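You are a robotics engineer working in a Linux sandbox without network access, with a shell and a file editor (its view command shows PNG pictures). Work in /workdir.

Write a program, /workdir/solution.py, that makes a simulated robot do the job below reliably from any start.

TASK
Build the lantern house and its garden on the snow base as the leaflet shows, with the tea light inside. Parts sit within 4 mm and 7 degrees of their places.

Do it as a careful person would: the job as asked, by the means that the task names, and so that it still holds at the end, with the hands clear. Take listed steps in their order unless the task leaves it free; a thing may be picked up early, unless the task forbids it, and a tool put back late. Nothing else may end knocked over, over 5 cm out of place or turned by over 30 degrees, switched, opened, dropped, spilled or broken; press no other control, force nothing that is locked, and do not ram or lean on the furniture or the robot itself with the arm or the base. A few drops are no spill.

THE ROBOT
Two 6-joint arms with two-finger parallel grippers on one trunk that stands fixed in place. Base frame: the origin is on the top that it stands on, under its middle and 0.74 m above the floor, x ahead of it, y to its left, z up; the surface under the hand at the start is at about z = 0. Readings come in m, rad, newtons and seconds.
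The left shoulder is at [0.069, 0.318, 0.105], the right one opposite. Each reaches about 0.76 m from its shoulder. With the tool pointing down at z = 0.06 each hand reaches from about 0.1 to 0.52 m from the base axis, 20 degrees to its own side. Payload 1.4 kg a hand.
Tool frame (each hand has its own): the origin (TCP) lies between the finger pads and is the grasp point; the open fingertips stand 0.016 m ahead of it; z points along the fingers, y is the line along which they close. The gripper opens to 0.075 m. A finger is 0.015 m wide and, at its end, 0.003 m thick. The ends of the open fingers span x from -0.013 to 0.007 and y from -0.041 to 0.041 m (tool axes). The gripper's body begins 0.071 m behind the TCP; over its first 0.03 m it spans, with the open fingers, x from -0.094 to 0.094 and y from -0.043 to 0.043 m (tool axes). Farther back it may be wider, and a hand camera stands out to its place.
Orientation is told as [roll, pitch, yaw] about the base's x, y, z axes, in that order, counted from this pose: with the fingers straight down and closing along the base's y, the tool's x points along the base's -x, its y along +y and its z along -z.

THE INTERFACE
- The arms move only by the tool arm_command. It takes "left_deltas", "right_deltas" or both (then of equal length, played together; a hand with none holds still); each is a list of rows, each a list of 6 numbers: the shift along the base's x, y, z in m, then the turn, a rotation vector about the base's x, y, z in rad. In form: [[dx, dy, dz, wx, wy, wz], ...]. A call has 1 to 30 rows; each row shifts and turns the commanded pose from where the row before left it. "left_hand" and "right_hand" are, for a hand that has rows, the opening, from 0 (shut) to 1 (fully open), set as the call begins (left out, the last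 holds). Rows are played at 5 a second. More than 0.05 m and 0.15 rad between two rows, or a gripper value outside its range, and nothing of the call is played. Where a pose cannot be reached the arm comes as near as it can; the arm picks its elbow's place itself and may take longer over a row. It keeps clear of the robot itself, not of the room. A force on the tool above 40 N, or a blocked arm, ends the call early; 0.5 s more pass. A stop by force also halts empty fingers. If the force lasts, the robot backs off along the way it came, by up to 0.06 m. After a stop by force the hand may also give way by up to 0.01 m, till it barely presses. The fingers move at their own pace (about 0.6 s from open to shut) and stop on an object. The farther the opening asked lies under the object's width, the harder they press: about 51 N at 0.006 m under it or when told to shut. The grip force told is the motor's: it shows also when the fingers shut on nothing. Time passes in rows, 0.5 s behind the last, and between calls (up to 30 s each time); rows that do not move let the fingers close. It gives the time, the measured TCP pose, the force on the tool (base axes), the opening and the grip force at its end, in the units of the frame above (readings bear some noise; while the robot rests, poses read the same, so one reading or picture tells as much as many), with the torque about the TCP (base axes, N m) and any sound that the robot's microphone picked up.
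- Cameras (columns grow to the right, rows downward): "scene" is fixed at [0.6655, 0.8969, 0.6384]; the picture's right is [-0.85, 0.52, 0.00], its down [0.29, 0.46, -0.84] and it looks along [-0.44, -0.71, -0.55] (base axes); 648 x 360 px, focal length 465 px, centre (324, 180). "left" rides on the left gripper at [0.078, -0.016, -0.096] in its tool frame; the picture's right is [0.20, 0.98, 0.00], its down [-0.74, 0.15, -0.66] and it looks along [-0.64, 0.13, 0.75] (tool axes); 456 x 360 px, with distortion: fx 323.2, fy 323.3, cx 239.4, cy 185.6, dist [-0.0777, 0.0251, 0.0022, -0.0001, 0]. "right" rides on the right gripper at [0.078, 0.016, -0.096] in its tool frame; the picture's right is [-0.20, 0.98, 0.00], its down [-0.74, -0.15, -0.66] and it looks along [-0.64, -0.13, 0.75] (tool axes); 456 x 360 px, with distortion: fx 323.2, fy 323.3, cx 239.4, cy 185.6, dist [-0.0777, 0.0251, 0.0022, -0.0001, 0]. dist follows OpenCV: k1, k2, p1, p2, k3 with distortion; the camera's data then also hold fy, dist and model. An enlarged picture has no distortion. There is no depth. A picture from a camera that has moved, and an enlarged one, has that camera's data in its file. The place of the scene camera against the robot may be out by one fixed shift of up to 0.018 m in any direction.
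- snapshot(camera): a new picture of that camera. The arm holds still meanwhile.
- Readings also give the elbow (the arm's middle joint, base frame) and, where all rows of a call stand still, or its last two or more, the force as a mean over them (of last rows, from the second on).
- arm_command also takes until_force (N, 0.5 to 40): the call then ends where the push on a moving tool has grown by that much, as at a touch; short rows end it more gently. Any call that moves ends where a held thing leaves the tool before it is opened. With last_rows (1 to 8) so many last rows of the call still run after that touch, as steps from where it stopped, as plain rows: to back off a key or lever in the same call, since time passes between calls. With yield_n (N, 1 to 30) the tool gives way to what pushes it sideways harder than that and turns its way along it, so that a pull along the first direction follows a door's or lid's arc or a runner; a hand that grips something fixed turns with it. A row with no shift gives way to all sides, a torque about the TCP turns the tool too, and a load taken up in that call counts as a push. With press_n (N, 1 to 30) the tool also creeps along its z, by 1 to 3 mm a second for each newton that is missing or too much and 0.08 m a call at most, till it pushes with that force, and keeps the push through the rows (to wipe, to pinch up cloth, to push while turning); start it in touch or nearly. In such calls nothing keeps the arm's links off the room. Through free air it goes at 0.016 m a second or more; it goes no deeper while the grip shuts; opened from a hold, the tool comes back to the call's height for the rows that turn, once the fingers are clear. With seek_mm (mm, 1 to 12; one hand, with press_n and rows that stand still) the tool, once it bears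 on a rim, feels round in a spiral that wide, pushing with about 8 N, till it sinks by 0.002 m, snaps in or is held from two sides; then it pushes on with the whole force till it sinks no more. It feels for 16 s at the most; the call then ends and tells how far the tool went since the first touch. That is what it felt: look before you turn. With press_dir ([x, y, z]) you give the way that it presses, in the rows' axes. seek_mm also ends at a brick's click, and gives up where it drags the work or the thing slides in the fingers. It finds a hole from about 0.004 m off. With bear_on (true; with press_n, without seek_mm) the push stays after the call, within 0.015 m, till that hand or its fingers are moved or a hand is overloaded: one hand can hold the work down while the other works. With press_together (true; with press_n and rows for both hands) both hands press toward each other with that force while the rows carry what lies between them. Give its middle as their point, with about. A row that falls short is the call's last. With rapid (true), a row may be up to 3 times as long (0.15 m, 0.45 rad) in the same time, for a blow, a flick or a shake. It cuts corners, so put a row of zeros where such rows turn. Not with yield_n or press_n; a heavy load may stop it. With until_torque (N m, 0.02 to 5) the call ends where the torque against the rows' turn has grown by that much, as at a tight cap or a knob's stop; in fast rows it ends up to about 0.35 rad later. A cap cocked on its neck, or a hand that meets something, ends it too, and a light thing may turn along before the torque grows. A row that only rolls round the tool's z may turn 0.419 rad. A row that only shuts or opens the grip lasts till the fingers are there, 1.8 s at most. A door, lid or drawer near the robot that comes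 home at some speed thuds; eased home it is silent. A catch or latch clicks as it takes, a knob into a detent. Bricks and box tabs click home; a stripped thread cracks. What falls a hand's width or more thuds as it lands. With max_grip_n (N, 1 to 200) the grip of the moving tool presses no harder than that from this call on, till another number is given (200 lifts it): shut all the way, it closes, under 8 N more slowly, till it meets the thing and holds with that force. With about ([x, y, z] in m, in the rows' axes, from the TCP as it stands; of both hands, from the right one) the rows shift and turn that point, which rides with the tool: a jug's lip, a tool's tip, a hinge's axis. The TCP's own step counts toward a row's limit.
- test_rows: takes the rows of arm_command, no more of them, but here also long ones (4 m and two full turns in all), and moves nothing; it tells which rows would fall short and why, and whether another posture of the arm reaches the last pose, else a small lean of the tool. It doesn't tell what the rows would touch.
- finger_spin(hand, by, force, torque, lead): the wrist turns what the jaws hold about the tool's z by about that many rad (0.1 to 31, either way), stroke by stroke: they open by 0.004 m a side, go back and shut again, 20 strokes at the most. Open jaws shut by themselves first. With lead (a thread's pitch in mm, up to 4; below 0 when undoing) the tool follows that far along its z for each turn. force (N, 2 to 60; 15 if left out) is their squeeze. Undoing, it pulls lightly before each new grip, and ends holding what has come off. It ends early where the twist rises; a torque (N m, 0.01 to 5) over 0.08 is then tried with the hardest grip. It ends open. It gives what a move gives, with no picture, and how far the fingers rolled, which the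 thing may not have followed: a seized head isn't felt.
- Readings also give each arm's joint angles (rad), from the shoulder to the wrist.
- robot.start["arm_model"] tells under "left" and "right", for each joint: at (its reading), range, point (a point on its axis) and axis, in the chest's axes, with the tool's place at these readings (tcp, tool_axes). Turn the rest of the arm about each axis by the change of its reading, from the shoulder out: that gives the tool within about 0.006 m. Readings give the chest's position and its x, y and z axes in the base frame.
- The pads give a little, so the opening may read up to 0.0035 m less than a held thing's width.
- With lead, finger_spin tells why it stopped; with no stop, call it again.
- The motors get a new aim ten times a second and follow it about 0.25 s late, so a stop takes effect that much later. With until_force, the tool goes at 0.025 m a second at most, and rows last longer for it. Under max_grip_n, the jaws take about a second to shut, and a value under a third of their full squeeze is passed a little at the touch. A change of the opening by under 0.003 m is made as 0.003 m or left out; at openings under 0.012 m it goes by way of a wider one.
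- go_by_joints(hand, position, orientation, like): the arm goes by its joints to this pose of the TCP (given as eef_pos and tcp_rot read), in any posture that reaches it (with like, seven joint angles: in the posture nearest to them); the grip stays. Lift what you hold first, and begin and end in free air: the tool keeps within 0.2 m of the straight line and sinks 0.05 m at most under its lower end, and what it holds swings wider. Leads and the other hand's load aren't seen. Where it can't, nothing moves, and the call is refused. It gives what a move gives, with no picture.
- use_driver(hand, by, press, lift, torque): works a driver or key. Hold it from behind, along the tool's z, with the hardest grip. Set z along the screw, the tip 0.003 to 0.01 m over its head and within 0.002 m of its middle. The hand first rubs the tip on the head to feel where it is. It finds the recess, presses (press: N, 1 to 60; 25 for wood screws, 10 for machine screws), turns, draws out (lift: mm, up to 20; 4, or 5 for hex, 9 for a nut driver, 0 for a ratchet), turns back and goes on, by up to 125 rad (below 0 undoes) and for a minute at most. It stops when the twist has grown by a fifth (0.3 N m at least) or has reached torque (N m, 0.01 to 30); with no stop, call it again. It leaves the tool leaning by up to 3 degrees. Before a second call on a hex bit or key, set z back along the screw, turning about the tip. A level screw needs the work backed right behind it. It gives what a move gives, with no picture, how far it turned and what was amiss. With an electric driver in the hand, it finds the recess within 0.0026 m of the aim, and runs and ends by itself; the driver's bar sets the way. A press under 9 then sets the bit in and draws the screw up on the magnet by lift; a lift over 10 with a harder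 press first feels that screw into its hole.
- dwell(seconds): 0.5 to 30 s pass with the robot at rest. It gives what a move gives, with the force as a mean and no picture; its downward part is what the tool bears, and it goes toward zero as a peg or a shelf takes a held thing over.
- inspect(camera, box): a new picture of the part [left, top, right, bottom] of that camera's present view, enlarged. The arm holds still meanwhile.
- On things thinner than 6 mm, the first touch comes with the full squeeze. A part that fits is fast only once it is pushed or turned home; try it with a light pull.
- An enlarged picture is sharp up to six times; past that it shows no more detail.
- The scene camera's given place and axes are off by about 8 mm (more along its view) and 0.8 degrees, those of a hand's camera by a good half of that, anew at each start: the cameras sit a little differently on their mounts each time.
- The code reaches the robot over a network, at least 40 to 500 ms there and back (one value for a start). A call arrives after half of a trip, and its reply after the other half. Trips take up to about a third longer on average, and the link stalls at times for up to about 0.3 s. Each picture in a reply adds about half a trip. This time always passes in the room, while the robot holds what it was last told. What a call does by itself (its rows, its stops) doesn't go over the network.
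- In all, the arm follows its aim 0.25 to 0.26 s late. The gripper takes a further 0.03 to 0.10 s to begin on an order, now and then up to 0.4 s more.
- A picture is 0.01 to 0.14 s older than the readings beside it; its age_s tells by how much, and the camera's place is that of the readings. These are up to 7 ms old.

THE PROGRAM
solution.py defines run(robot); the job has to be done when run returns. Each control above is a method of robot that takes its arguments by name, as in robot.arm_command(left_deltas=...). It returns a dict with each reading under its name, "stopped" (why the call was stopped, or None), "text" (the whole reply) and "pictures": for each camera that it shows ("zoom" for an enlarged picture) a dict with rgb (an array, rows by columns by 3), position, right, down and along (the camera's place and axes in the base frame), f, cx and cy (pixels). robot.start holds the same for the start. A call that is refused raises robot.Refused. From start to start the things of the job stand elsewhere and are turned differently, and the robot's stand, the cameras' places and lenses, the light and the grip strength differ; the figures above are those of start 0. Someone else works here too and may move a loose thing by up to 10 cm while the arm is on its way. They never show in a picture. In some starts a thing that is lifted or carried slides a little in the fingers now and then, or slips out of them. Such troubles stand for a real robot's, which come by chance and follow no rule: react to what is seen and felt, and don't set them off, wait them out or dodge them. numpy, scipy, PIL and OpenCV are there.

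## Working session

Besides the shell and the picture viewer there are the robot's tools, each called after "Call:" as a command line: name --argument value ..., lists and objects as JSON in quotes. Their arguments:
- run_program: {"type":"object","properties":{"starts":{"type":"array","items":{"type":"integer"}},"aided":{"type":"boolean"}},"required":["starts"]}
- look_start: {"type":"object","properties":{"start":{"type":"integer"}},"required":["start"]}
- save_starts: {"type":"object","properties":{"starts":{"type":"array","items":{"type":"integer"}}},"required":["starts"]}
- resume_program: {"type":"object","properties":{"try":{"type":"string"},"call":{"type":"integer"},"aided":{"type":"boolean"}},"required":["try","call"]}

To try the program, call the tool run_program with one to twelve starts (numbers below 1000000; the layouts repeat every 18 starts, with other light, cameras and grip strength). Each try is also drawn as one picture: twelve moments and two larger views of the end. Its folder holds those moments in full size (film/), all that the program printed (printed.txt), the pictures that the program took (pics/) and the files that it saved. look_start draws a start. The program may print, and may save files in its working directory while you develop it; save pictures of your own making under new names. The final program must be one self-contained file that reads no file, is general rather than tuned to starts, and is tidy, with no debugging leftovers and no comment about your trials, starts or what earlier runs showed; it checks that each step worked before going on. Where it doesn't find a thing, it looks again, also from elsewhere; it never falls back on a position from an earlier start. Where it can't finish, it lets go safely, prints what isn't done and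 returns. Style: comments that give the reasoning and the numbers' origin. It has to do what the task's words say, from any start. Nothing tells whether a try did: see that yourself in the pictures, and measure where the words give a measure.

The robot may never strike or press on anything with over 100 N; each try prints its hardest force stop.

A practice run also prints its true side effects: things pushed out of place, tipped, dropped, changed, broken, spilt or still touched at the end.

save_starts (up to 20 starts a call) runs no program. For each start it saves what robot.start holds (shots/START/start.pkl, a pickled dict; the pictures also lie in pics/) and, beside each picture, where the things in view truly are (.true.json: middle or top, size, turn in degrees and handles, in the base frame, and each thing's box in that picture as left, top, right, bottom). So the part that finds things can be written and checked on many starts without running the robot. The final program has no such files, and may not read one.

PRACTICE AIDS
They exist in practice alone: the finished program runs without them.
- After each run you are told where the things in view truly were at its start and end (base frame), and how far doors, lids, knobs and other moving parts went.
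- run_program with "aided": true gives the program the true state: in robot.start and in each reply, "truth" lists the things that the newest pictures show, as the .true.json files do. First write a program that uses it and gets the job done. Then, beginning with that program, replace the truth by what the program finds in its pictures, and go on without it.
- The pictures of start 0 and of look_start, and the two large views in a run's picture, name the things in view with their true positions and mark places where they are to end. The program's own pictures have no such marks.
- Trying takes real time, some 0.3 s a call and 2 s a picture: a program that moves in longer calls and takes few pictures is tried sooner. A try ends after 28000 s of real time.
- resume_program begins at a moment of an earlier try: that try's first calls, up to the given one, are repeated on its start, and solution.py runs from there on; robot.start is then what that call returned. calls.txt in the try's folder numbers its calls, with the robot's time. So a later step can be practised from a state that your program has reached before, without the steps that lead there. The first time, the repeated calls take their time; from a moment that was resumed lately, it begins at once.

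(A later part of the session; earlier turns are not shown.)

View /workdir/runs/030_start25/film.png

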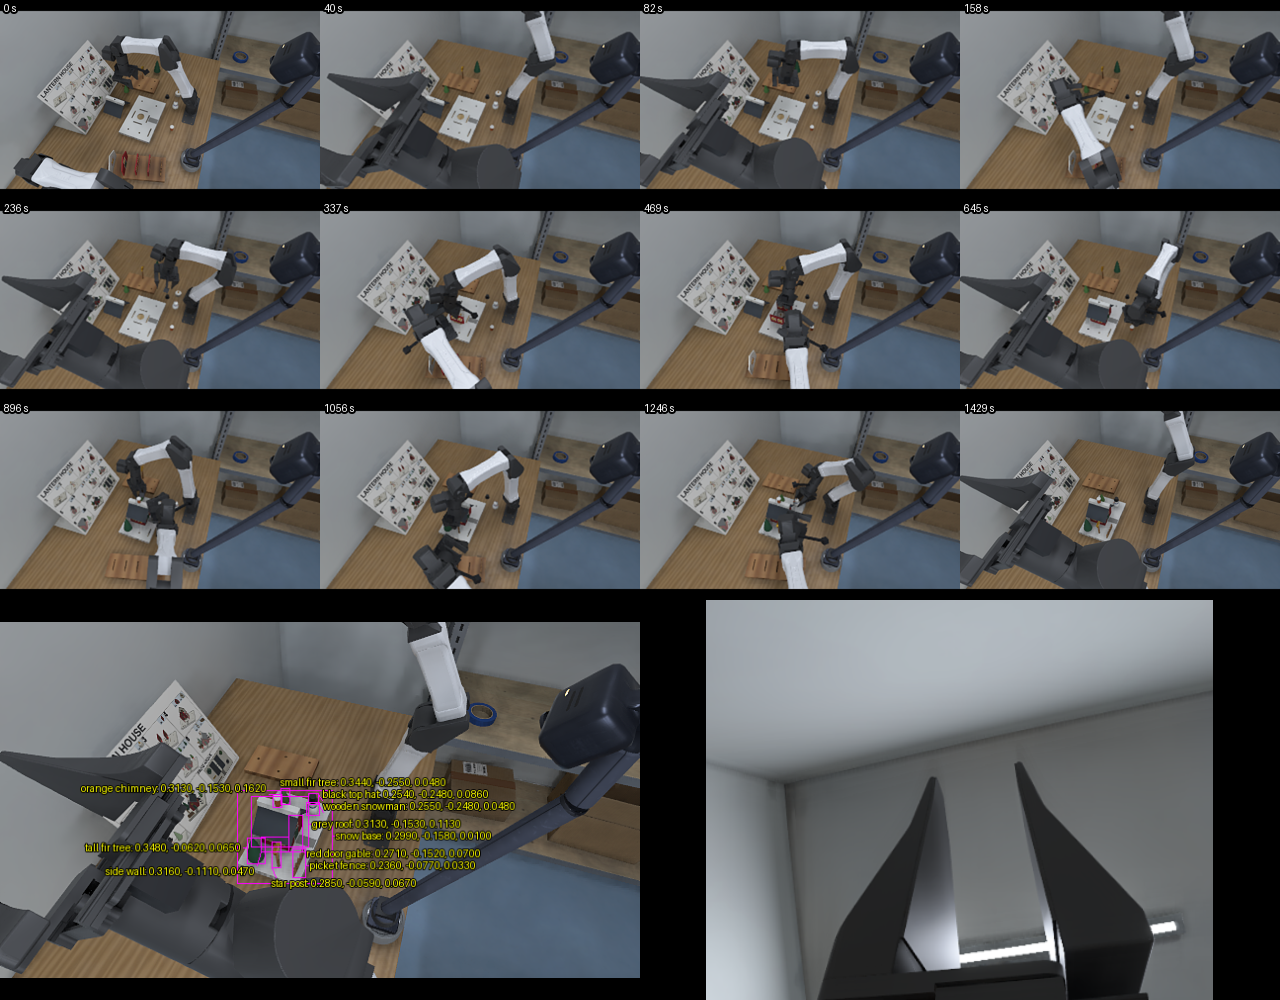

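```bash
cd /workdir && wc -l src/*.py dev/*.py && cat src/a_geom.py src/b_kin.py src/c_solid.py
```

```text
   121 src/a_geom.py
    68 src/b_kin.py
   231 src/c_solid.py
   221 src/d_kit.py
    60 src/d_tool.py
   258 src/e_vision.py
   227 src/f_arm.py
   120 src/g_plan.py
   303 src/h_scene.py
    78 src/i_grasp.py
   349 src/j_job.py
    17 dev/a3.py
    35 dev/a4.py
    27 dev/a5.py
    19 dev/a6.py
    11 dev/a7.py
     4 dev/blob.py
    16 dev/c1.py
    81 dev/common.py
    74 dev/core0.py
    12 dev/d1.py
    23 dev/d2.py
     5 dev/d3.py
    15 dev/dbg1.py
    21 dev/draw_layouts.py
    39 dev/dry.py
    17 dev/e1.py
    20 dev/e2.py
    25 dev/e3.py
    39 dev/e4.py
    62 dev/e5.py
     9 dev/e6.py
     6 dev/e7.py
     7 dev/e8.py
    32 dev/e9.py
     4 dev/ed.py
    75 dev/exp_common.py
    25 dev/fake.py
    12 dev/jl.py
    22 dev/kin0.py
    12 dev/layouts.py
    22 dev/leaf.py
    10 dev/lf.py
     7 dev/lg.py
    22 dev/lib.py
    10 dev/m1.py
    19 dev/m2.py
    39 dev/m3.py
    41 dev/m4.py
    17 dev/m5.py
     8 dev/mk.py
    46 dev/off.py
   439 dev/old_solution_e5.py
     3 dev/p1.py
     6 dev/parts.py
    10 dev/r1.py
     7 dev/rb.py
    14 dev/rt.py
    16 dev/s1.py
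     5 dev/s2.py
     9 dev/sh.py
    10 dev/sh2.py
    43 dev/shapes0.py
    18 dev/t1.py
    22 dev/t10.py
    11 dev/t11.py
    17 dev/t12.py
    18 dev/t13.py
    39 dev/t2.py
    24 dev/t3.py
    31 dev/t4.py
    11 dev/t5.py
    40 dev/t6.py
    26 dev/t7.py
    18 dev/t8.py
     7 dev/t9.py
    10 dev/tr.py
    10 dev/v.py
    24 dev/vlib.py
     9 dev/w.py
    63 dev/xlib.py
  4003 total
import copy

import cv2
import numpy as np
from scipy.linalg import block_diag
from scipy.optimize import least_squares
from scipy.sparse.csgraph import dijkstra
from scipy.spatial.distance import cdist
from scipy.spatial.transform import Rotation

MM = 0.001
DEG = np.pi / 180
EX, EY, EZ = np.eye(3)
RANDOM = np.random.default_rng(0)


# ---------------------------------------------------------------- geometry

def rot(vector):
    return Rotation.from_rotvec(np.reshape(vector, (-1, 3))).as_matrix().reshape(np.shape(vector) + (3,))


def rotvec(matrix):
    return Rotation.from_matrix(matrix.reshape(-1, 3, 3)).as_rotvec().reshape(matrix.shape[:-1])


def pose(R=None, p=None):
    """4 x 4 pose(s) from rotation(s) and place(s)."""
    R = np.eye(3) if R is None else np.asarray(R, float)
    p = np.zeros(3) if p is None else np.asarray(p, float)
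    T = np.zeros(np.broadcast_shapes(R.shape[:-2], p.shape[:-1]) + (4, 4))
    T[..., :3, :3], T[..., :3, 3], T[..., 3, 3] = R, p, 1
    return T


def turn(axis, angle):
    """Pose(s) turned about coordinate axis 0, 1 or 2."""
    c, s = np.cos(angle), np.sin(angle)
    T = np.zeros(np.shape(angle) + (4, 4))
    i, j = (axis + 1) % 3, (axis + 2) % 3
    T[..., axis, axis] = T[..., 3, 3] = 1
    T[..., i, i], T[..., i, j], T[..., j, i], T[..., j, j] = c, -s, s, c
    return T


def shift(x=0.0, y=0.0, z=0.0):
    return pose(p=np.stack(np.broadcast_arrays(x, y, z), -1))


def standing(x, y, z=0.0, yaw=0.0):
    return shift(x, y, z) @ turn(2, yaw)


def inv(T):
    Rt = np.swapaxes(T[..., :3, :3], -1, -2)
    return pose(Rt, -(Rt @ T[..., :3, 3:])[..., 0])


def apply(T, points):
    """Points (n x 3) carried by one pose, or by each of a stack of poses."""
    return points @ np.swapaxes(T[..., :3, :3], -1, -2) + T[..., None, :3, 3]


def place_of(T):
    return T[..., :3, 3]


def yaw_of(T):
    return np.arctan2(T[..., 1, 0], T[..., 0, 0])


def tilt_of(T):
    return np.arccos(np.clip(T[..., 2, 2], -1, 1))


def dot(a, b):
    return np.einsum("...i,...i", a, b)


def norm(v):
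    return np.sqrt(dot(v, v))


def unit(v):
    return v / np.maximum(norm(v), 1e-12)[..., None]


def wrap(angle):
    return (angle + np.pi) % (2 * np.pi) - np.pi


def step_between(A, B):
    """Shift and turn (base axes) that lead from pose A to pose B: a row of arm_command."""
    return np.concatenate([place_of(B) - place_of(A), rotvec(B[..., :3, :3] @ np.swapaxes(A[..., :3, :3], -1, -2))], -1)


def stepped(T, step):
    step = np.asarray(step, float)
    return pose(rot(step[..., 3:]) @ T[..., :3, :3], place_of(T) + step[..., :3])


def moved(T, step, frame):
    """The pose after a step along and about the axes of another frame."""
    return frame @ stepped(np.eye(4), step) @ inv(frame) @ T


def step_in(frame, A, B):
    """The step along and about the frame's axes that moves pose A to B."""
    return step_between(np.eye(4), inv(frame) @ B @ inv(A) @ frame)


def line(A, B, length, angle):
    """Poses from just after A up to B, at most `length` and `angle` apart."""
    step = step_between(A, B)
    n = int(max(1, np.ceil(max(norm(step[:3]) / length, norm(step[3:]) / angle) - 1e-6)))
    return stepped(A, np.arange(1, n + 1)[:, None] / n * step)


def combinations(*axes):
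    """Every combination of the given values, one flat array for each axis."""
    return [a.ravel() for a in np.meshgrid(*axes, indexing="ij")]


# ---------------------------------------------------------------- the arms
# Link lengths and joint ranges are those of robot.start["arm_model"], brought to the upright posture.

HANDS = ("left", "right")
SIDE = {"left": 1, "right": -1}
UPPER_ARM, FOREARM, WRIST_DROP = 0.264, (0.245, 0.06), 0.074
SHOULDER_OFFSET = 0.02
WRIST_TO_TCP = np.array([-0.044, 0.0, -0.1663])
JOINT_LOW = np.array([-2.583, -1.536, 0.035, -1.536, 0.035, -2.059])
JOINT_HIGH = np.array([3.019, 2.059, 3.054, 1.536, 3.107, 2.059])
FINGERS_DOWN = pose(np.diag([-1.0, 1.0, -1.0]))
FULL_GAP = 0.075


def arm_foot(hand):
    return np.array([0.06, 0.3 * SIDE[hand], 0.105])


def link_frames(hand, q):
    """Frames of upper arm, forearm, wrist link and tool for joint angles q (... x 6)."""
    s = -SIDE[hand]                                      # the left arm counts three joints the other way
    upper = pose(p=arm_foot(hand)) @ turn(2, s * q[..., 0]) @ shift(x=SHOULDER_OFFSET) @ turn(1, q[..., 1])
    fore = upper @ shift(z=UPPER_ARM) @ turn(1, q[..., 2] - np.pi / 2)
    wrist = fore @ shift(FOREARM[0], 0, FOREARM[1]) @ turn(1, q[..., 3] - np.pi / 2) @ shift(z=-WRIST_DROP)
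    tool = (wrist @ turn(0, -s * (q[..., 4] - np.pi / 2)) @ turn(2, -s * q[..., 5])
            @ pose(p=WRIST_TO_TCP) @ FINGERS_DOWN)
    return upper, fore, wrist, tool


def forward(hand, q):
    return link_frames(hand, q)[-1]


def inverse(hand, T):
    """Joint angles for tool pose(s) T, and how far (rad) they stay from the ends of their ranges."""
    s = -SIDE[hand]
    R = (T @ FINGERS_DOWN)[..., :3, :3]
    w = place_of(T) - R @ WRIST_TO_TCP - arm_foot(hand)
    swing = np.arctan2(w[..., 1], w[..., 0])
    M = turn(2, -swing)[..., :3, :3] @ R
    pitch = np.arctan2(M[..., 0, 2], M[..., 2, 2])
    side = -np.arcsin(np.clip(M[..., 1, 2], -1, 1))
    roll = np.arctan2(M[..., 1, 0], M[..., 1, 1])
    x = np.hypot(w[..., 0], w[..., 1]) - SHOULDER_OFFSET + WRIST_DROP * np.sin(pitch)
    z = w[..., 2] + WRIST_DROP * np.cos(pitch)
    fore = np.hypot(*FOREARM)
    cos_bend = (x * x + z * z - UPPER_ARM ** 2 - fore ** 2) / (2 * UPPER_ARM * fore)
    bend = np.arccos(np.clip(cos_bend, -1, 1))
    q2 = np.arctan2(x, z) - np.arctan2(fore * np.sin(bend), UPPER_ARM + fore * np.cos(bend))
    q3 = bend + np.arctan2(FOREARM[1], FOREARM[0])
    q = np.stack([s * swing, q2, q3, wrap(pitch - q2 - q3 + np.pi), np.pi / 2 - s * side, -s * roll], -1)
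    return q, np.where(np.abs(cos_bend) < 1, joint_room(q), -1.0)


def hand_reach(q):
    """How far out from the shoulder the elbow lies, and from the elbow the wrist's last joint."""
    pitch = q[..., 1] + q[..., 2]
    fore = FOREARM[0] * np.sin(pitch) - FOREARM[1] * np.cos(pitch) + WRIST_DROP * np.sin(pitch + q[..., 3])
    return UPPER_ARM * np.sin(q[..., 1]), fore


def joint_room(q):
    """Distance (rad) from the joints' ends. Singular postures count as ends: a nearly straight elbow, a wrist bent
    far aside and a wrist over the foot."""
    room = np.minimum(q - JOINT_LOW, JOINT_HIGH - q).min(-1)
    return np.min([room, q[..., 2] - 0.5, 1.1 - np.abs(q[..., 4] - np.pi / 2), 10 * (sum(hand_reach(q)) - 0.02)], 0)


# ---------------------------------------------------------------- paints
# Brightness when lit, red against green and blue against green (logarithms, for a picture scaled to white), then how
# far brightness and colour stray. Measured on the things in pictures from both hands, under different lights.

WHITE = (0.05, -0.01, 0.01, 0.2, 0.05)
RED = (-0.9, 0.87, 0.05, 0.3, 0.14)
DARK_GREEN = (-1.0, -0.45, -0.23, 0.3, 0.1)
LIGHT_GREEN = (-0.75, -0.34, -0.48, 0.3, 0.09)
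ORANGE = (-0.7, 0.52, -0.42, 0.35, 0.11)
GOLD = (-0.5, 0.27, -0.9, 0.35, 0.2)
AMBER = (-0.45, 0.24, -0.55, 0.3, 0.12)
BLUE = (-0.75, -0.42, 0.52, 0.35, 0.2)
SLATE = (-1.05, -0.07, 0.09, 0.3, 0.05)
BLACK = (-1.25, -0.01, 0.02, 0.3, 0.07)
WOOD = (-0.7, 0.28, -0.31, 0.3, 0.07)
BEECH = (-0.55, 0.25, -0.28, 0.3, 0.05)
BIRCH = (-0.25, 0.13, -0.23, 0.25, 0.06)
OAK = (-0.5, 0.16, -0.22, 0.25, 0.05)


# ---------------------------------------------------------------- solids
# A solid gives distances (for clearance and for what hides what), points on its skin (for colours and for carried
# things) and edges (for fitting it into a picture). An edge is a row of five vectors and a colour: its place, its
# direction, the normals of its two faces, and the way out of the solid.

def along(corners, spacing, closed=True):
    """Points spread along a polygon, and the direction of its side at each."""
    points, directions = [], []
    for a, b in zip(corners, np.roll(corners, -1, 0) if closed else corners[1:]):
        n = max(1, int(round(norm(b - a) / spacing)))
        points.append(a + ((np.arange(n) + 0.5) / n)[:, None] * (b - a))
        directions.append(np.tile(unit(b - a), (n, 1)))
    return np.vstack(points), np.vstack(directions)


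def edge_rows(point, direction, face_a, face_b, out=None):
    out = face_a + face_b if out is None else out
    return np.stack(np.broadcast_arrays(point, direction, face_a, face_b, out), -2).reshape(-1, 5, 3)


def carried(T, rows):
    """Rows of one place and some directions, seen from the frame that T leads to."""
    rows = rows @ T[:3, :3].T
    rows[:, 0] += place_of(T)
    return rows


def swept(vectors, angles):
    """Vectors turned about z by each of the angles."""
    return apply(turn(2, angles), vectors)


class Solid:
    """An outline (mm, in x and z, anticlockwise) extruded along y or, with no thickness, turned about z."""
    CELL, BORDER = 0.4 * MM, 0.02

    def __init__(self, outline, thickness=None, paint=WHITE, at=None):
        flat = np.array(outline, float) * MM
        self.corners = np.insert(flat, 1, 0, 1)
        self.half = None if thickness is None else thickness * MM / 2
        self.paint, self.at = paint, np.eye(4) if at is None else at
        self.size = np.ptp(flat, axis=0).max()
        if not self.half:
            flat = np.vstack([flat, flat[::-1] * [-1, 1]])
        self.low, self.high = flat.min(0) - self.BORDER, flat.max(0) + self.BORDER
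        self.cell = max(self.CELL, self.size / 400)
        mask = np.zeros(np.ceil((self.high - self.low) / self.cell).astype(int)[::-1] + 1, np.uint8)
        cv2.fillPoly(mask, [np.round((flat - self.low) / self.cell * 16).astype(np.int32)], 1, shift=4)
        outside, inside = (cv2.distanceTransform(m, cv2.DIST_L2, cv2.DIST_MASK_PRECISE) for m in (1 - mask, mask))
        self.table = np.where(mask, 1 - inside, outside) * self.cell

    def distance(self, points):
        """Signed distance from the solid."""
        points = (points - place_of(self.at)) @ self.at[:3, :3]
        u = points[..., 0] if self.half else np.hypot(points[..., 0], points[..., 1])
        v = points[..., 2]
        uc, vc = np.clip(u, self.low[0], self.high[0]), np.clip(v, self.low[1], self.high[1])
        d = self.table[((vc - self.low[1]) / self.cell + 0.5).astype(int), ((uc - self.low[0]) / self.cell + 0.5).astype(int)]
        d = d + 0.85 * np.hypot(u - uc, v - vc)
        if not self.half:
            return d
        e = np.abs(points[..., 1]) - self.half
        return np.minimum(np.maximum(d, e), 0) + np.hypot(np.maximum(d, 0), np.maximum(e, 0))

    def skin(self, spacing):
        """Rows of a point on the surface and the normal there, about evenly spread."""
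        rim, direction = along(self.corners, spacing, closed=bool(self.half))
        rows = np.stack([rim, np.cross(EY, direction)], 1)
        if self.half:
            x, z = combinations(*(np.arange(a + spacing / 2, b, spacing) for a, b in zip(rim.min(0)[::2], rim.max(0)[::2])))
            grid = np.stack([x, 0 * x, z], -1)
            grid = grid[self.distance(apply(self.at, grid)) < 0]
            layers = along(np.outer([-1, 1], self.half * EY), spacing, closed=False)[0]
            rows = [rows + [y, 0 * y] for y in layers]
            rows += [np.stack([grid + s * self.half * EY, 0 * grid + s * EY], 1) for s in (-1, 1)]
        else:
            rows = [swept(row, np.linspace(0, 2 * np.pi, int(2 * np.pi * row[0, 0] / spacing) + 1, endpoint=False) + k)
                    for k, row in enumerate(rows)]
        return carried(self.at, np.vstack(rows))

    def edges(self, coarseness=1):
        spacing = max(2 * MM, self.size / 45) * coarseness
        point, direction = along(self.corners, spacing, closed=bool(self.half))
        normal = np.cross(EY, direction)
        ahead = unit(np.roll(self.corners, -1, 0) - self.corners)
        behind = np.roll(ahead, 1, 0)
        convex = np.cross(ahead, behind)[:, 1] > 1e-6
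        if not self.half:
            convex &= self.corners[:, 0] > 0
        corner, before, after = self.corners[convex], np.cross(EY, behind[convex]), np.cross(EY, ahead[convex])
        if self.half:
            rows = [edge_rows(point + s * self.half * EY, direction, s * EY, normal) for s in (-1, 1)]
            rows += [edge_rows(corner + y, EY, before, after)
                     for y in along(np.outer([-1, 1], self.half * EY), spacing, closed=False)[0]]
        else:
            half_facet = np.pi / max(12, int(min(48, 2 * np.pi * self.corners[:, 0].max() / (1.5 * MM)) / coarseness))
            a = np.arange(half_facet, 2 * np.pi, 2 * half_facet)
            rows = [edge_rows(swept(point, a), swept(direction, a), swept(normal, a - half_facet), swept(normal, a + half_facet)),
                    edge_rows(swept(corner, a), swept(EY[None], a), swept(before, a), swept(after, a))]
        return carried(self.at, np.vstack(rows))


class Mark:
    """A line (mm) drawn on a flat face; seen from the side of `facing`, the paint lies to its left."""

    def __init__(self, corners, facing, paint, closed=True):
        self.corners, self.facing, self.paint, self.closed = np.array(corners, float) * MM, facing, paint, closed
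        self.at = np.eye(4)

    def edges(self):
        point, direction = along(self.corners, 2.5 * MM, self.closed)
        return carried(self.at, edge_rows(point, direction, self.facing, np.zeros(3), np.cross(direction, self.facing)))


class Body:
    """The shape of a thing: solids, and marks on them, in one frame. Its sketch is a coarse set of its main edges."""

    def __init__(self, *pieces):
        self.pieces = pieces
        self.solids = [p for p in pieces if isinstance(p, Solid)]
        self.skin, self.skin_paint = painted(self.solids, [s.skin(max(4 * MM, s.size / 18)) for s in self.solids])
        self.edges, self.edge_paint = painted(pieces, [p.edges() for p in pieces])
        plain = [s for s in self.solids if s.size > 5 * MM]
        self.sketch, self.sketch_paint = painted(plain, [s.edges(coarseness=4) for s in plain])
        self.lumps, self.paints = [s.edges(coarseness=4)[:, 0] for s in plain], {s.paint for s in plain}
        self.middle = (self.edges[:, 0].min(0) + self.edges[:, 0].max(0)) / 2
        self.radius = norm(self.edges[:, 0] - self.middle).max()

    def distance(self, points):
        return np.min([np.ones(points.shape[:-1])] + [s.distance(points) for s in self.solids], 0)

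    def pieces_at(self, T):
        pieces = [copy.copy(p) for p in self.pieces]
        for piece in pieces:
            piece.at = T @ piece.at
        return pieces


def painted(pieces, rows):
    """The rows of all the pieces in one array, and the paint of each row."""
    paints = np.repeat([p.paint for p in pieces], [len(r) for r in rows], 0)
    return np.vstack(rows or [np.zeros((0, 2, 3))]), paints.astype(np.float32)


class Balls:
    """A cluster of balls that can stand in for a body as an obstacle."""

    def __init__(self, centres, radii):
        self.centres, self.radii, self.middle = centres, radii, centres.mean(0)
        self.radius = (norm(centres - self.middle) + radii).max()

    def distance(self, points):
        return (cdist(points.reshape(-1, 3), self.centres) - self.radii).min(1).reshape(points.shape[:-1])


def rectangle(x0, x1, z0, z1):
    return [(x0, z0), (x1, z0), (x1, z1), (x0, z1)]


def arc(radius, x, z, first, last, count):
    return [(x + radius * np.cos(a), z + radius * np.sin(a)) for a in np.linspace(first, last, count) * DEG]


def mirrored(right_half):
    return right_half + [(-x, z) for x, z in right_half[::-1] if x > 0]


def block(length, width, height, paint=WHITE):
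    return Solid(rectangle(-length / 2, length / 2, 0, height), width, paint)


def turned(profile, paint=WHITE, at=None):
    return Solid([(0, profile[0][1])] + profile + [(0, profile[-1][1])], None, paint, at)


def rod(radius, z0, z1, paint=WHITE, at=None):
    return turned([(radius, z0), (radius, z1)], paint, at)


def clearance(centres, radii, obstacles, enough=0.04):
    """Least gap between each set of balls (k x n x 3) and the obstacles (body, pose, extra margin), up to `enough`."""
    gaps = np.full(centres.shape[:2], float(enough))
    flat = centres.reshape(-1, 3)
    all_radii = np.tile(radii, len(centres))
    squares = (flat ** 2).sum(-1)
    for body, T, margin in obstacles:
        middle = apply(T, body.middle[None])[0]
        near = np.nonzero(squares - 2 * flat @ middle + middle @ middle < (body.radius + margin + enough + all_radii) ** 2)[0]
        if len(near):
            d = body.distance(apply(inv(T), flat[near])) - all_radii[near] - margin
            gaps.flat[near] = np.minimum(gaps.flat[near], d)
    return gaps.min(1)


def hidden(eye, points, obstacles):
    """Which of the points one of the obstacles hides from the eye, or each from its own."""
    length = norm(eye - points)
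    ray = (eye - points) / length[:, None]
    result = np.zeros(len(points), bool)
    for body, T, _ in obstacles:
        to_middle = apply(T, body.middle[None])[0] - points
        nearest = (to_middle * ray).sum(1)
        half_chord = np.sqrt(np.maximum(body.radius ** 2 - (to_middle ** 2).sum(1) + nearest ** 2, 0))
        first, last = np.maximum(nearest - half_chord, 0), np.minimum(nearest + half_chord, length)
        k = np.nonzero((last > first) & ~result)[0]
        steps = first[k, None] + (last - first)[k, None] * np.linspace(0, 1, 40) ** 1.4
        samples = points[k, None] + steps[..., None] * ray[k, None]
        result[k] = (body.distance(apply(inv(T), samples)) <= 0).any(1)
    return result
```

```bash
cd /workdir && cat src/d_kit.py src/d_tool.py
```

```text
# ---------------------------------------------------------------- the kit
# Sizes are in mm, measured by fitting each shape to close pictures of the part; the places are the leaflet's.
# A part's origin is the middle of its foot. The base's x runs to the right and its y away from the garden path.

BASE_TOP, TAB, PEG_DEPTH = 20, 9.5, 10
WELL, WELL_RADIUS, WELL_DEPTH = (-5, 15), 19.7, 7
SLOTS = {"left wall": (-47.5, 15, 90), "right wall": (37.5, 15, 90), "red gable": (-5, -27, 0),
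         "white gable": (-5, 57, 0), "fence": (-78, -66, 0)}
HOLES = {"star": (-98, -18), "small tree": (95, 50), "tall tree": (-98, 45), "snowman": (92, -40)}
RACK_SLOTS = {"white gable": 105, "red gable": 50, "right wall": -5, "left wall": -60, "fence": -115}
BLOCK_TOP = 16
STAR_HOLE = (35, 0)


def spot(x, y, z, yaw=0):
    return standing(x * MM, y * MM, z * MM, yaw * DEG)


def cut(x, y, length, width, top, paint):
    """The rim of a rectangular opening in a top face."""
    return Mark([(u, v, top) for u, v in rectangle(x - length / 2, x + length / 2, y - width / 2, y + width / 2)[::-1]], EZ, paint)


def bore(x, y, radius, top, paint):
    return Mark([(u, v, top) for u, v in arc(radius, x, y, 360, 20, 18)], EZ, paint)


def ball(radius, z):
    return turned(arc(radius, 0, z, -80, 80, 17))


def peg(top):
    return turned([(3, 0), (4, 1), (4, top)], WOOD)


def plate(right_half, paint, *windows):
    """A plate on its tab. Heights count from the shoulder; the windows are printed on both faces."""
    pieces = [Solid(mirrored([(x, z + TAB) for x, z in right_half]), 5, paint),
              Solid(mirrored([(23.7, 0), (24.9, 1.2), (24.9, TAB + 1)]), 4.6, BIRCH)]
    for x0, x1, z0, z1 in windows:
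        for s in (1, -1):
            pieces.append(Mark([(s * x, -s * 2.5, z + TAB) for x, z in rectangle(x0, x1, z0, z1)[::-1]], -s * EY, paint))
    return pieces


def base_body():
    slots = [cut(x, y, *((5.4, 50.4) if yaw else (50.4, 5.4)), BASE_TOP, WHITE) for x, y, yaw in SLOTS.values()]
    holes = [bore(x, y, 4.25, BASE_TOP, WHITE) for x, y in HOLES.values()]
    path = cut(-5, -57.5, 28, 51, BASE_TOP, WHITE)
    return Body(block(260, 170, BASE_TOP), bore(*WELL, WELL_RADIUS, BASE_TOP, WHITE), path, *slots, *holes)


def fence_body():
    pickets = [p for x in (30, 15, 0) for p in ((x + 4, 8), (x + 4, 30.5), (x, 35), (x - 4, 30.5), (x - 4, 8))]
    return Body(*plate([(36, 0), (36, 8)] + pickets[:-2], WOOD), Solid(rectangle(-36, 36, 18.5 + TAB, 24.3 + TAB), 4, WOOD))


def roof_body():
    """The ridge runs along x."""
    slopes = Solid([(0, 57.6), (57.5, 0), (60, 2.6), (0, 62.6), (-60, 2.6), (-57.5, 0)], 110, SLATE, spot(0, 0, 0, 90))
    return Body(slopes, Solid(rectangle(-55, 55, 59, 79), 18), bore(0, 0, 4.3, 79, WHITE))


def star_body():
    points = [arc((18, 7.9)[k % 2], 0, 95, 90 + 36 * k, 0, 1)[0] for k in range(10)]
    return Body(peg(89), Solid(points, 9, GOLD))


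def snowman_body():
    """He looks along -y."""
    nose = turned([(2.2, 12), (0.3, 22)], ORANGE, spot(0, 0, 54.1) @ turn(0, np.pi / 2))
    return Body(peg(11), ball(18, 27.8), ball(13, 54.1), rod(11.4, 42.6, 45.7, BLUE),
                turned([(3, 66), (3, 74.5), (1.5, 76)], WOOD), nose)


# Points of the snowman's nose, eyes and buttons, and their paints.
FACE = np.array([(0, -y, 54.1) for y in range(14, 20)]
                + [(4.7, -12, 58.5), (-4.7, -12, 58.5), (0, -16.7, 20), (0, -18.6, 27), (0, -17.6, 33.8)]) * MM
FACE_PAINTS = np.array([ORANGE] * 6 + [BLACK] * 5)


def leaflet_body():
    """The board leans back from y = -96 at its foot to y = 96 at its top."""
    return Body(Solid([(-96.5, 2), (-93, 0), (96.5, 263), (93, 265)], 420, WHITE, turn(2, np.pi / 2)))


class Seat:
    """A place for a part on a host (None for the table). A tab or peg sinks into it by `depth`; with none, the part is
    only laid there. It comes down off the place by `aside` (the host's axes), clear of its neighbours."""

    def __init__(self, host, on_host, depth=0, aside=(0, 0, 0)):
        self.host, self.on_host, self.depth, self.own_aside = host, on_host, depth * MM, np.array(aside) * MM

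    @property
    def pose(self):
        return self.on_host if self.host is None else self.host.pose @ self.on_host

    @property
    def aside(self):
        return self.pose[:3, :3] @ self.own_aside


class Thing:
    """Something on the table. Its pose is kept against its `host`: the thing or the arm that bears it, if any."""

    def __init__(self, name, body, turns=1, rests=(0,), grips=(), guises=None):
        self.name, self.body, self.grips = name, body, grips
        self.squeeze = 15 if name == "tea light" else 40  # newtons; its shell is thin plastic, and all else is wood
        self.printed = name == "leaflet" or name in SLOTS
        self.turns, self.guises = (turn(2, np.arange(n) * 2 * np.pi / n) for n in (turns, guises or turns))
        self.has_face = len(self.turns) < len(self.guises)
        self.rests = np.array([shift(z=-apply(T, body.edges[:, 0])[:, 2].min()) @ T for T in turn(0, np.array(rests) * DEG)])
        self.host, self.on_host, self.lost = None, None, False
        self.rest = self.rests[0]                        # how it lay on the table when it was last taken from there
        self.home, self.spares, self.target = None, [], None   # its seat in the leaflet, others that fit it, the next one

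    @property
    def pose(self):
        return self.on_host if self.host is None else self.host.pose @ self.on_host

    @pose.setter
    def pose(self, T):
        self.on_host = T if self.host is None else inv(self.host.pose) @ T

    @property
    def root(self):
        return self.host.root if isinstance(self.host, Thing) else self

    @property
    def placed(self):
        """Whether it has a pose at all, be it only the one where it was last seen."""
        return self.root.on_host is not None

    @property
    def found(self):
        return self.placed and not self.root.lost

    @property
    def at_home(self):
        return self.host is self.home.host and norm(self.miss(self.home)[:3]) < 0.01

    def put(self, host, T):
        self.host, self.lost = host, False
        self.pose = T

    def lose(self):
        self.put(None, self.pose)
        self.lost = True

    def miss(self, seat):
        """The step from the thing's place on the seat to where its middle is, for the best of its like turns."""
        middle = shift(z=self.body.middle[2])
        steps = step_between(np.eye(4), inv(seat.pose @ self.turns @ middle) @ self.pose @ middle)
        return steps[norm(steps[:, 3:]).argmin()] * [1, 1, 1, 1, 1, len(self.turns) < ROUND]


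ROUND = 24                                               # a round part is tried at so many turns about its axis


def grip(z, width, price=0.0, x=0, tips=8, turn_by=0):
    """The fingers close on a point (x, z) of the part, along its y unless turned, and reach `tips` beyond it."""
    return spot(x, 0, z, turn_by), width * MM, tips * MM, price


def kit():
    """The things by name, the parts in the leaflet's order.

    turns: in how many turns about its axis a part is the same. guises: in how many its outline alone is.
    rests: the tilts (degrees) at which it can rest.
    """
    gable = [(45, 0), (45, 65), (0, 110)]
    wall = Body(*plate([(39, 0), (39, 62.5)], RED, (4.9, 31.4, 20.5, 48.8), (-31.4, -4.9, 20.5, 48.8)))
    tea_light = Body(turned([(18, 0), (19, 1), (19, 18.3), (18, 20)]), turned([(2.8, 20), (4.5, 26), (3.2, 32), (0.5, 38)], AMBER))
    small_tree = [(16.5, 20), (16.5, 23), (9.9, 38.3), (13.1, 38.3), (5.9, 55.4), (8.5, 55.4), (1.1, 75)]
    tall_tree = [(22, 20), (22, 25), (13.3, 50), (17.5, 50), (7.85, 78), (11.3, 78), (1, 110)]
    wall_grips = [grip(52, 5)]
    gable_grips = [grip(95, 5), grip(78, 5, 0.2), grip(62, 5, 0.5, 25)]
    things = [
        Thing("base", base_body(), guises=2),
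        Thing("leaflet", leaflet_body()),
        Thing("rack", Body(block(110, 270, BLOCK_TOP, BEECH))),
        Thing("garden block", Body(block(115, 210, BLOCK_TOP, BEECH))),
        Thing("tea light", tea_light, ROUND, (0, 90), [grip(16, 38, tips=5)]),
        Thing("left wall", wall, 2, (0, 90), wall_grips),
        Thing("right wall", wall, 2, (0, 90), wall_grips),
        Thing("red gable", Body(*plate(gable, RED, (-15.2, 15.2, 0.5, 47.5), (-13.2, 13.2, 55.7, 84))), 2, (0, 90), gable_grips),
        Thing("white gable", Body(*plate(gable, WHITE, (-15.2, 15.2, 33.7, 66))), 2, (0, 90), gable_grips),
        Thing("roof", roof_body(), 2, (0, 135), [grip(72, 18)]),
        Thing("chimney", Body(peg(11.5), rod(8.5, 11.5, 39, ORANGE), rod(10.4, 39, 42.5)), ROUND, (0, 86, 180), [grip(40.5, 20.8)]),
        # A tree is held by its widest rim. Higher up, the fingertips may wedge on the cone below and press it down.
        Thing("tall tree", Body(peg(20), turned(tall_tree, DARK_GREEN)), ROUND, (0, 100),
              [grip(23, 44, tips=5), grip(50, 35, 5, tips=4)]),
        Thing("small tree", Body(peg(20), turned(small_tree, LIGHT_GREEN)), ROUND, (0, 102),
              [grip(22, 33, tips=5), grip(38.5, 26.2, 6, tips=3)]),
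        Thing("star", star_body(), 2, (0, 90), [grip(95, 9), grip(60, 8, 1), grip(60, 8, 1.5, turn_by=90)]),
        Thing("snowman", snowman_body(), 1, (0, 102), [grip(27.8, 36, tips=7), grip(54.1, 26, 1.5, tips=5)], guises=ROUND),
        Thing("fence", fence_body(), 2, (0, 90), [grip(32, 5), grip(32, 5, 0.5, 15), grip(32, 5, 1, 28)]),
        Thing("hat", Body(turned([(13.5, 0), (13.5, 3), (9.5, 3), (9.5, 18)], BLACK)), ROUND, (0, 105, 180), [grip(14, 19, tips=7)]),
    ]
    things = {thing.name: thing for thing in things}
    base, holes = things["base"], []
    for name, (x, y, yaw) in SLOTS.items():
        thing, outward = things[name], {"red gable": -8, "white gable": 8}.get(name, 0)
        thing.home = Seat(base, spot(x, y, BASE_TOP - TAB, yaw), TAB, (0, outward, 0))
        thing.host, thing.on_host = things["rack"], spot(0, RACK_SLOTS[name], BLOCK_TOP - TAB)
        thing.spares = [Seat(thing.host, spot(0, y, BLOCK_TOP - TAB), TAB) for y in RACK_SLOTS.values()]
    for name, (x, y) in HOLES.items():
        things[name].home = Seat(base, spot(x, y, BASE_TOP - PEG_DEPTH), PEG_DEPTH)
        holes.append(things[name].home)
    for name in (*HOLES, "chimney"):
        things[name].spares = [Seat(base, hole.on_host, PEG_DEPTH) for hole in holes]
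    # The gripper is just as wide as the way past the star, so the fence goes in leaning away by half its slot's play.
    things["fence"].home.on_host = things["fence"].home.on_host @ turn(0, 2.5 * DEG)
    things["tea light"].home = Seat(base, spot(*WELL, BASE_TOP - WELL_DEPTH), WELL_DEPTH)
    things["roof"].home = Seat(base, spot(*WELL, 72.4, 90))
    things["chimney"].home = Seat(things["roof"], spot(0, 0, 67.5), 11.5)
    things["hat"].home = Seat(things["snowman"], spot(0, 0, 67), 9)
    things["star"].host, things["star"].on_host = things["garden block"], spot(*STAR_HOLE, BLOCK_TOP - PEG_DEPTH)
    return things


# ---------------------------------------------------------------- the gripper and the links
# A finger (mm, tool frame), measured in side views of the gripper. One edge runs straight along x = 6; the columns
# give z, the x of the slanted edge and the thickness.

FINGER = np.array([(16, -5.3, 2.6), (0, -19.5, 5.4), (-9.6, -29, 7.2), (-30, -49, 14.8), (-40, -60, 20),
                   (-58, -93, 28), (-70, -93, 30)]) * MM
FINGER_EDGE = 6 * MM
FINGERTIP = np.array([-1.5, 0, 16]) * MM                 # the middle of the pads, drawn out to the tips' level


def finger_balls():
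    """Balls (x, y, z, radius) that fill the finger at +y when it is shut."""
    balls = []
    for z in np.array([14.5, 9, 2, -6, -15, -25, -36, -48, -60]) * MM:
        radius = np.interp(-z, -FINGER[:, 0], FINGER[:, 2]) / 2
        far = np.interp(radius / 2 - z, -FINGER[:, 0], FINGER[:, 1])
        count = int(np.ceil((FINGER_EDGE - far - 2 * radius) / max(0.006, 1.3 * radius))) + 1
        balls += [(x, radius, z, radius) for x in np.linspace(far + radius, FINGER_EDGE - radius, count)]
    return np.array(balls)


FINGER_BALLS = finger_balls()
# The fingers' carriages reach across the gap between them, from 62 mm behind the TCP on.
PALM_BALLS = np.array([(x, y, -0.074, 0.012) for x in np.linspace(-0.083, -0.007, 6) for y in np.linspace(-0.033, 0.033, 5)]
                      + [(0.004, y, -0.067, 0.007) for y in np.linspace(-0.024, 0.024, 9)]
                      + [(-0.044, 0, z, 0.032) for z in (-0.112, -0.14, -0.17)] + [(-0.083, 0, -0.1, 0.018)])
LINK_BALLS = (np.array([(0, 0, z, 0.045) for z in np.linspace(0.05, UPPER_ARM, 5)]),
              np.array([(x, 0, 0.06, 0.045) for x in np.linspace(0.03, FOREARM[0], 6)]),
              np.array([(0, 0, 0.035, 0.04), (0.045, 0, 0, 0.04), (0.045, 0, 0.035, 0.035)]))
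LINK_COUNT = sum(map(len, LINK_BALLS))


def tool_balls(hand, gap):
    """Balls that fill the gripper with its fingers `gap` apart, and the camera on its stalk."""
    finger = FINGER_BALLS + [0, gap / 2, 0, 0]
    stalk = np.linspace([-0.01, 0, -0.12, 0.008], [0.065, -0.014 * SIDE[hand], -0.11, 0.008], 7)
    camera = [(0.083, -0.017 * SIDE[hand], -0.105, 0.018)]
    return np.vstack([finger, finger * [1, -1, 1, 1], PALM_BALLS, stalk, camera])


def finger_lines(gap):
    """The edges of both fingers that the hand's own camera sees against the table."""
    z, far, thickness = FINGER[:4].T
    outer = np.stack([0 * z + FINGER_EDGE, gap / 2 + thickness, z], 1)[::-1]
    inner = np.stack([far, 0 * z + gap / 2, z], 1)
    tip = [(FINGER_EDGE, gap / 2, z[0])]
    marks = []
    for s in (1, -1):
        marks.append(Mark((np.vstack([outer, tip]) * [1, s, 1] / MM)[::s], EX, BLACK, closed=False))
        marks.append(Mark((np.vstack([tip, inner]) * [1, s, 1] / MM)[::s], -s * EY, BLACK, closed=False))
    return Body(*marks)


def gripper_lumps(gap):
    """Corners of convex lumps that together cover what the camera sees of its own gripper."""
    rings = [[(x, gap / 2 + y, z) for x in (FINGER_EDGE, far) for y in (0, thickness)] for z, far, thickness in FINGER]
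    lumps = [np.array(a + b) * [1, s, 1] for a, b in zip(rings, rings[1:]) for s in (1, -1)]
    return lumps + [np.stack(combinations([-0.094, 0.006], [-0.046, 0.046], [-0.062, -0.08]), 1)]
```

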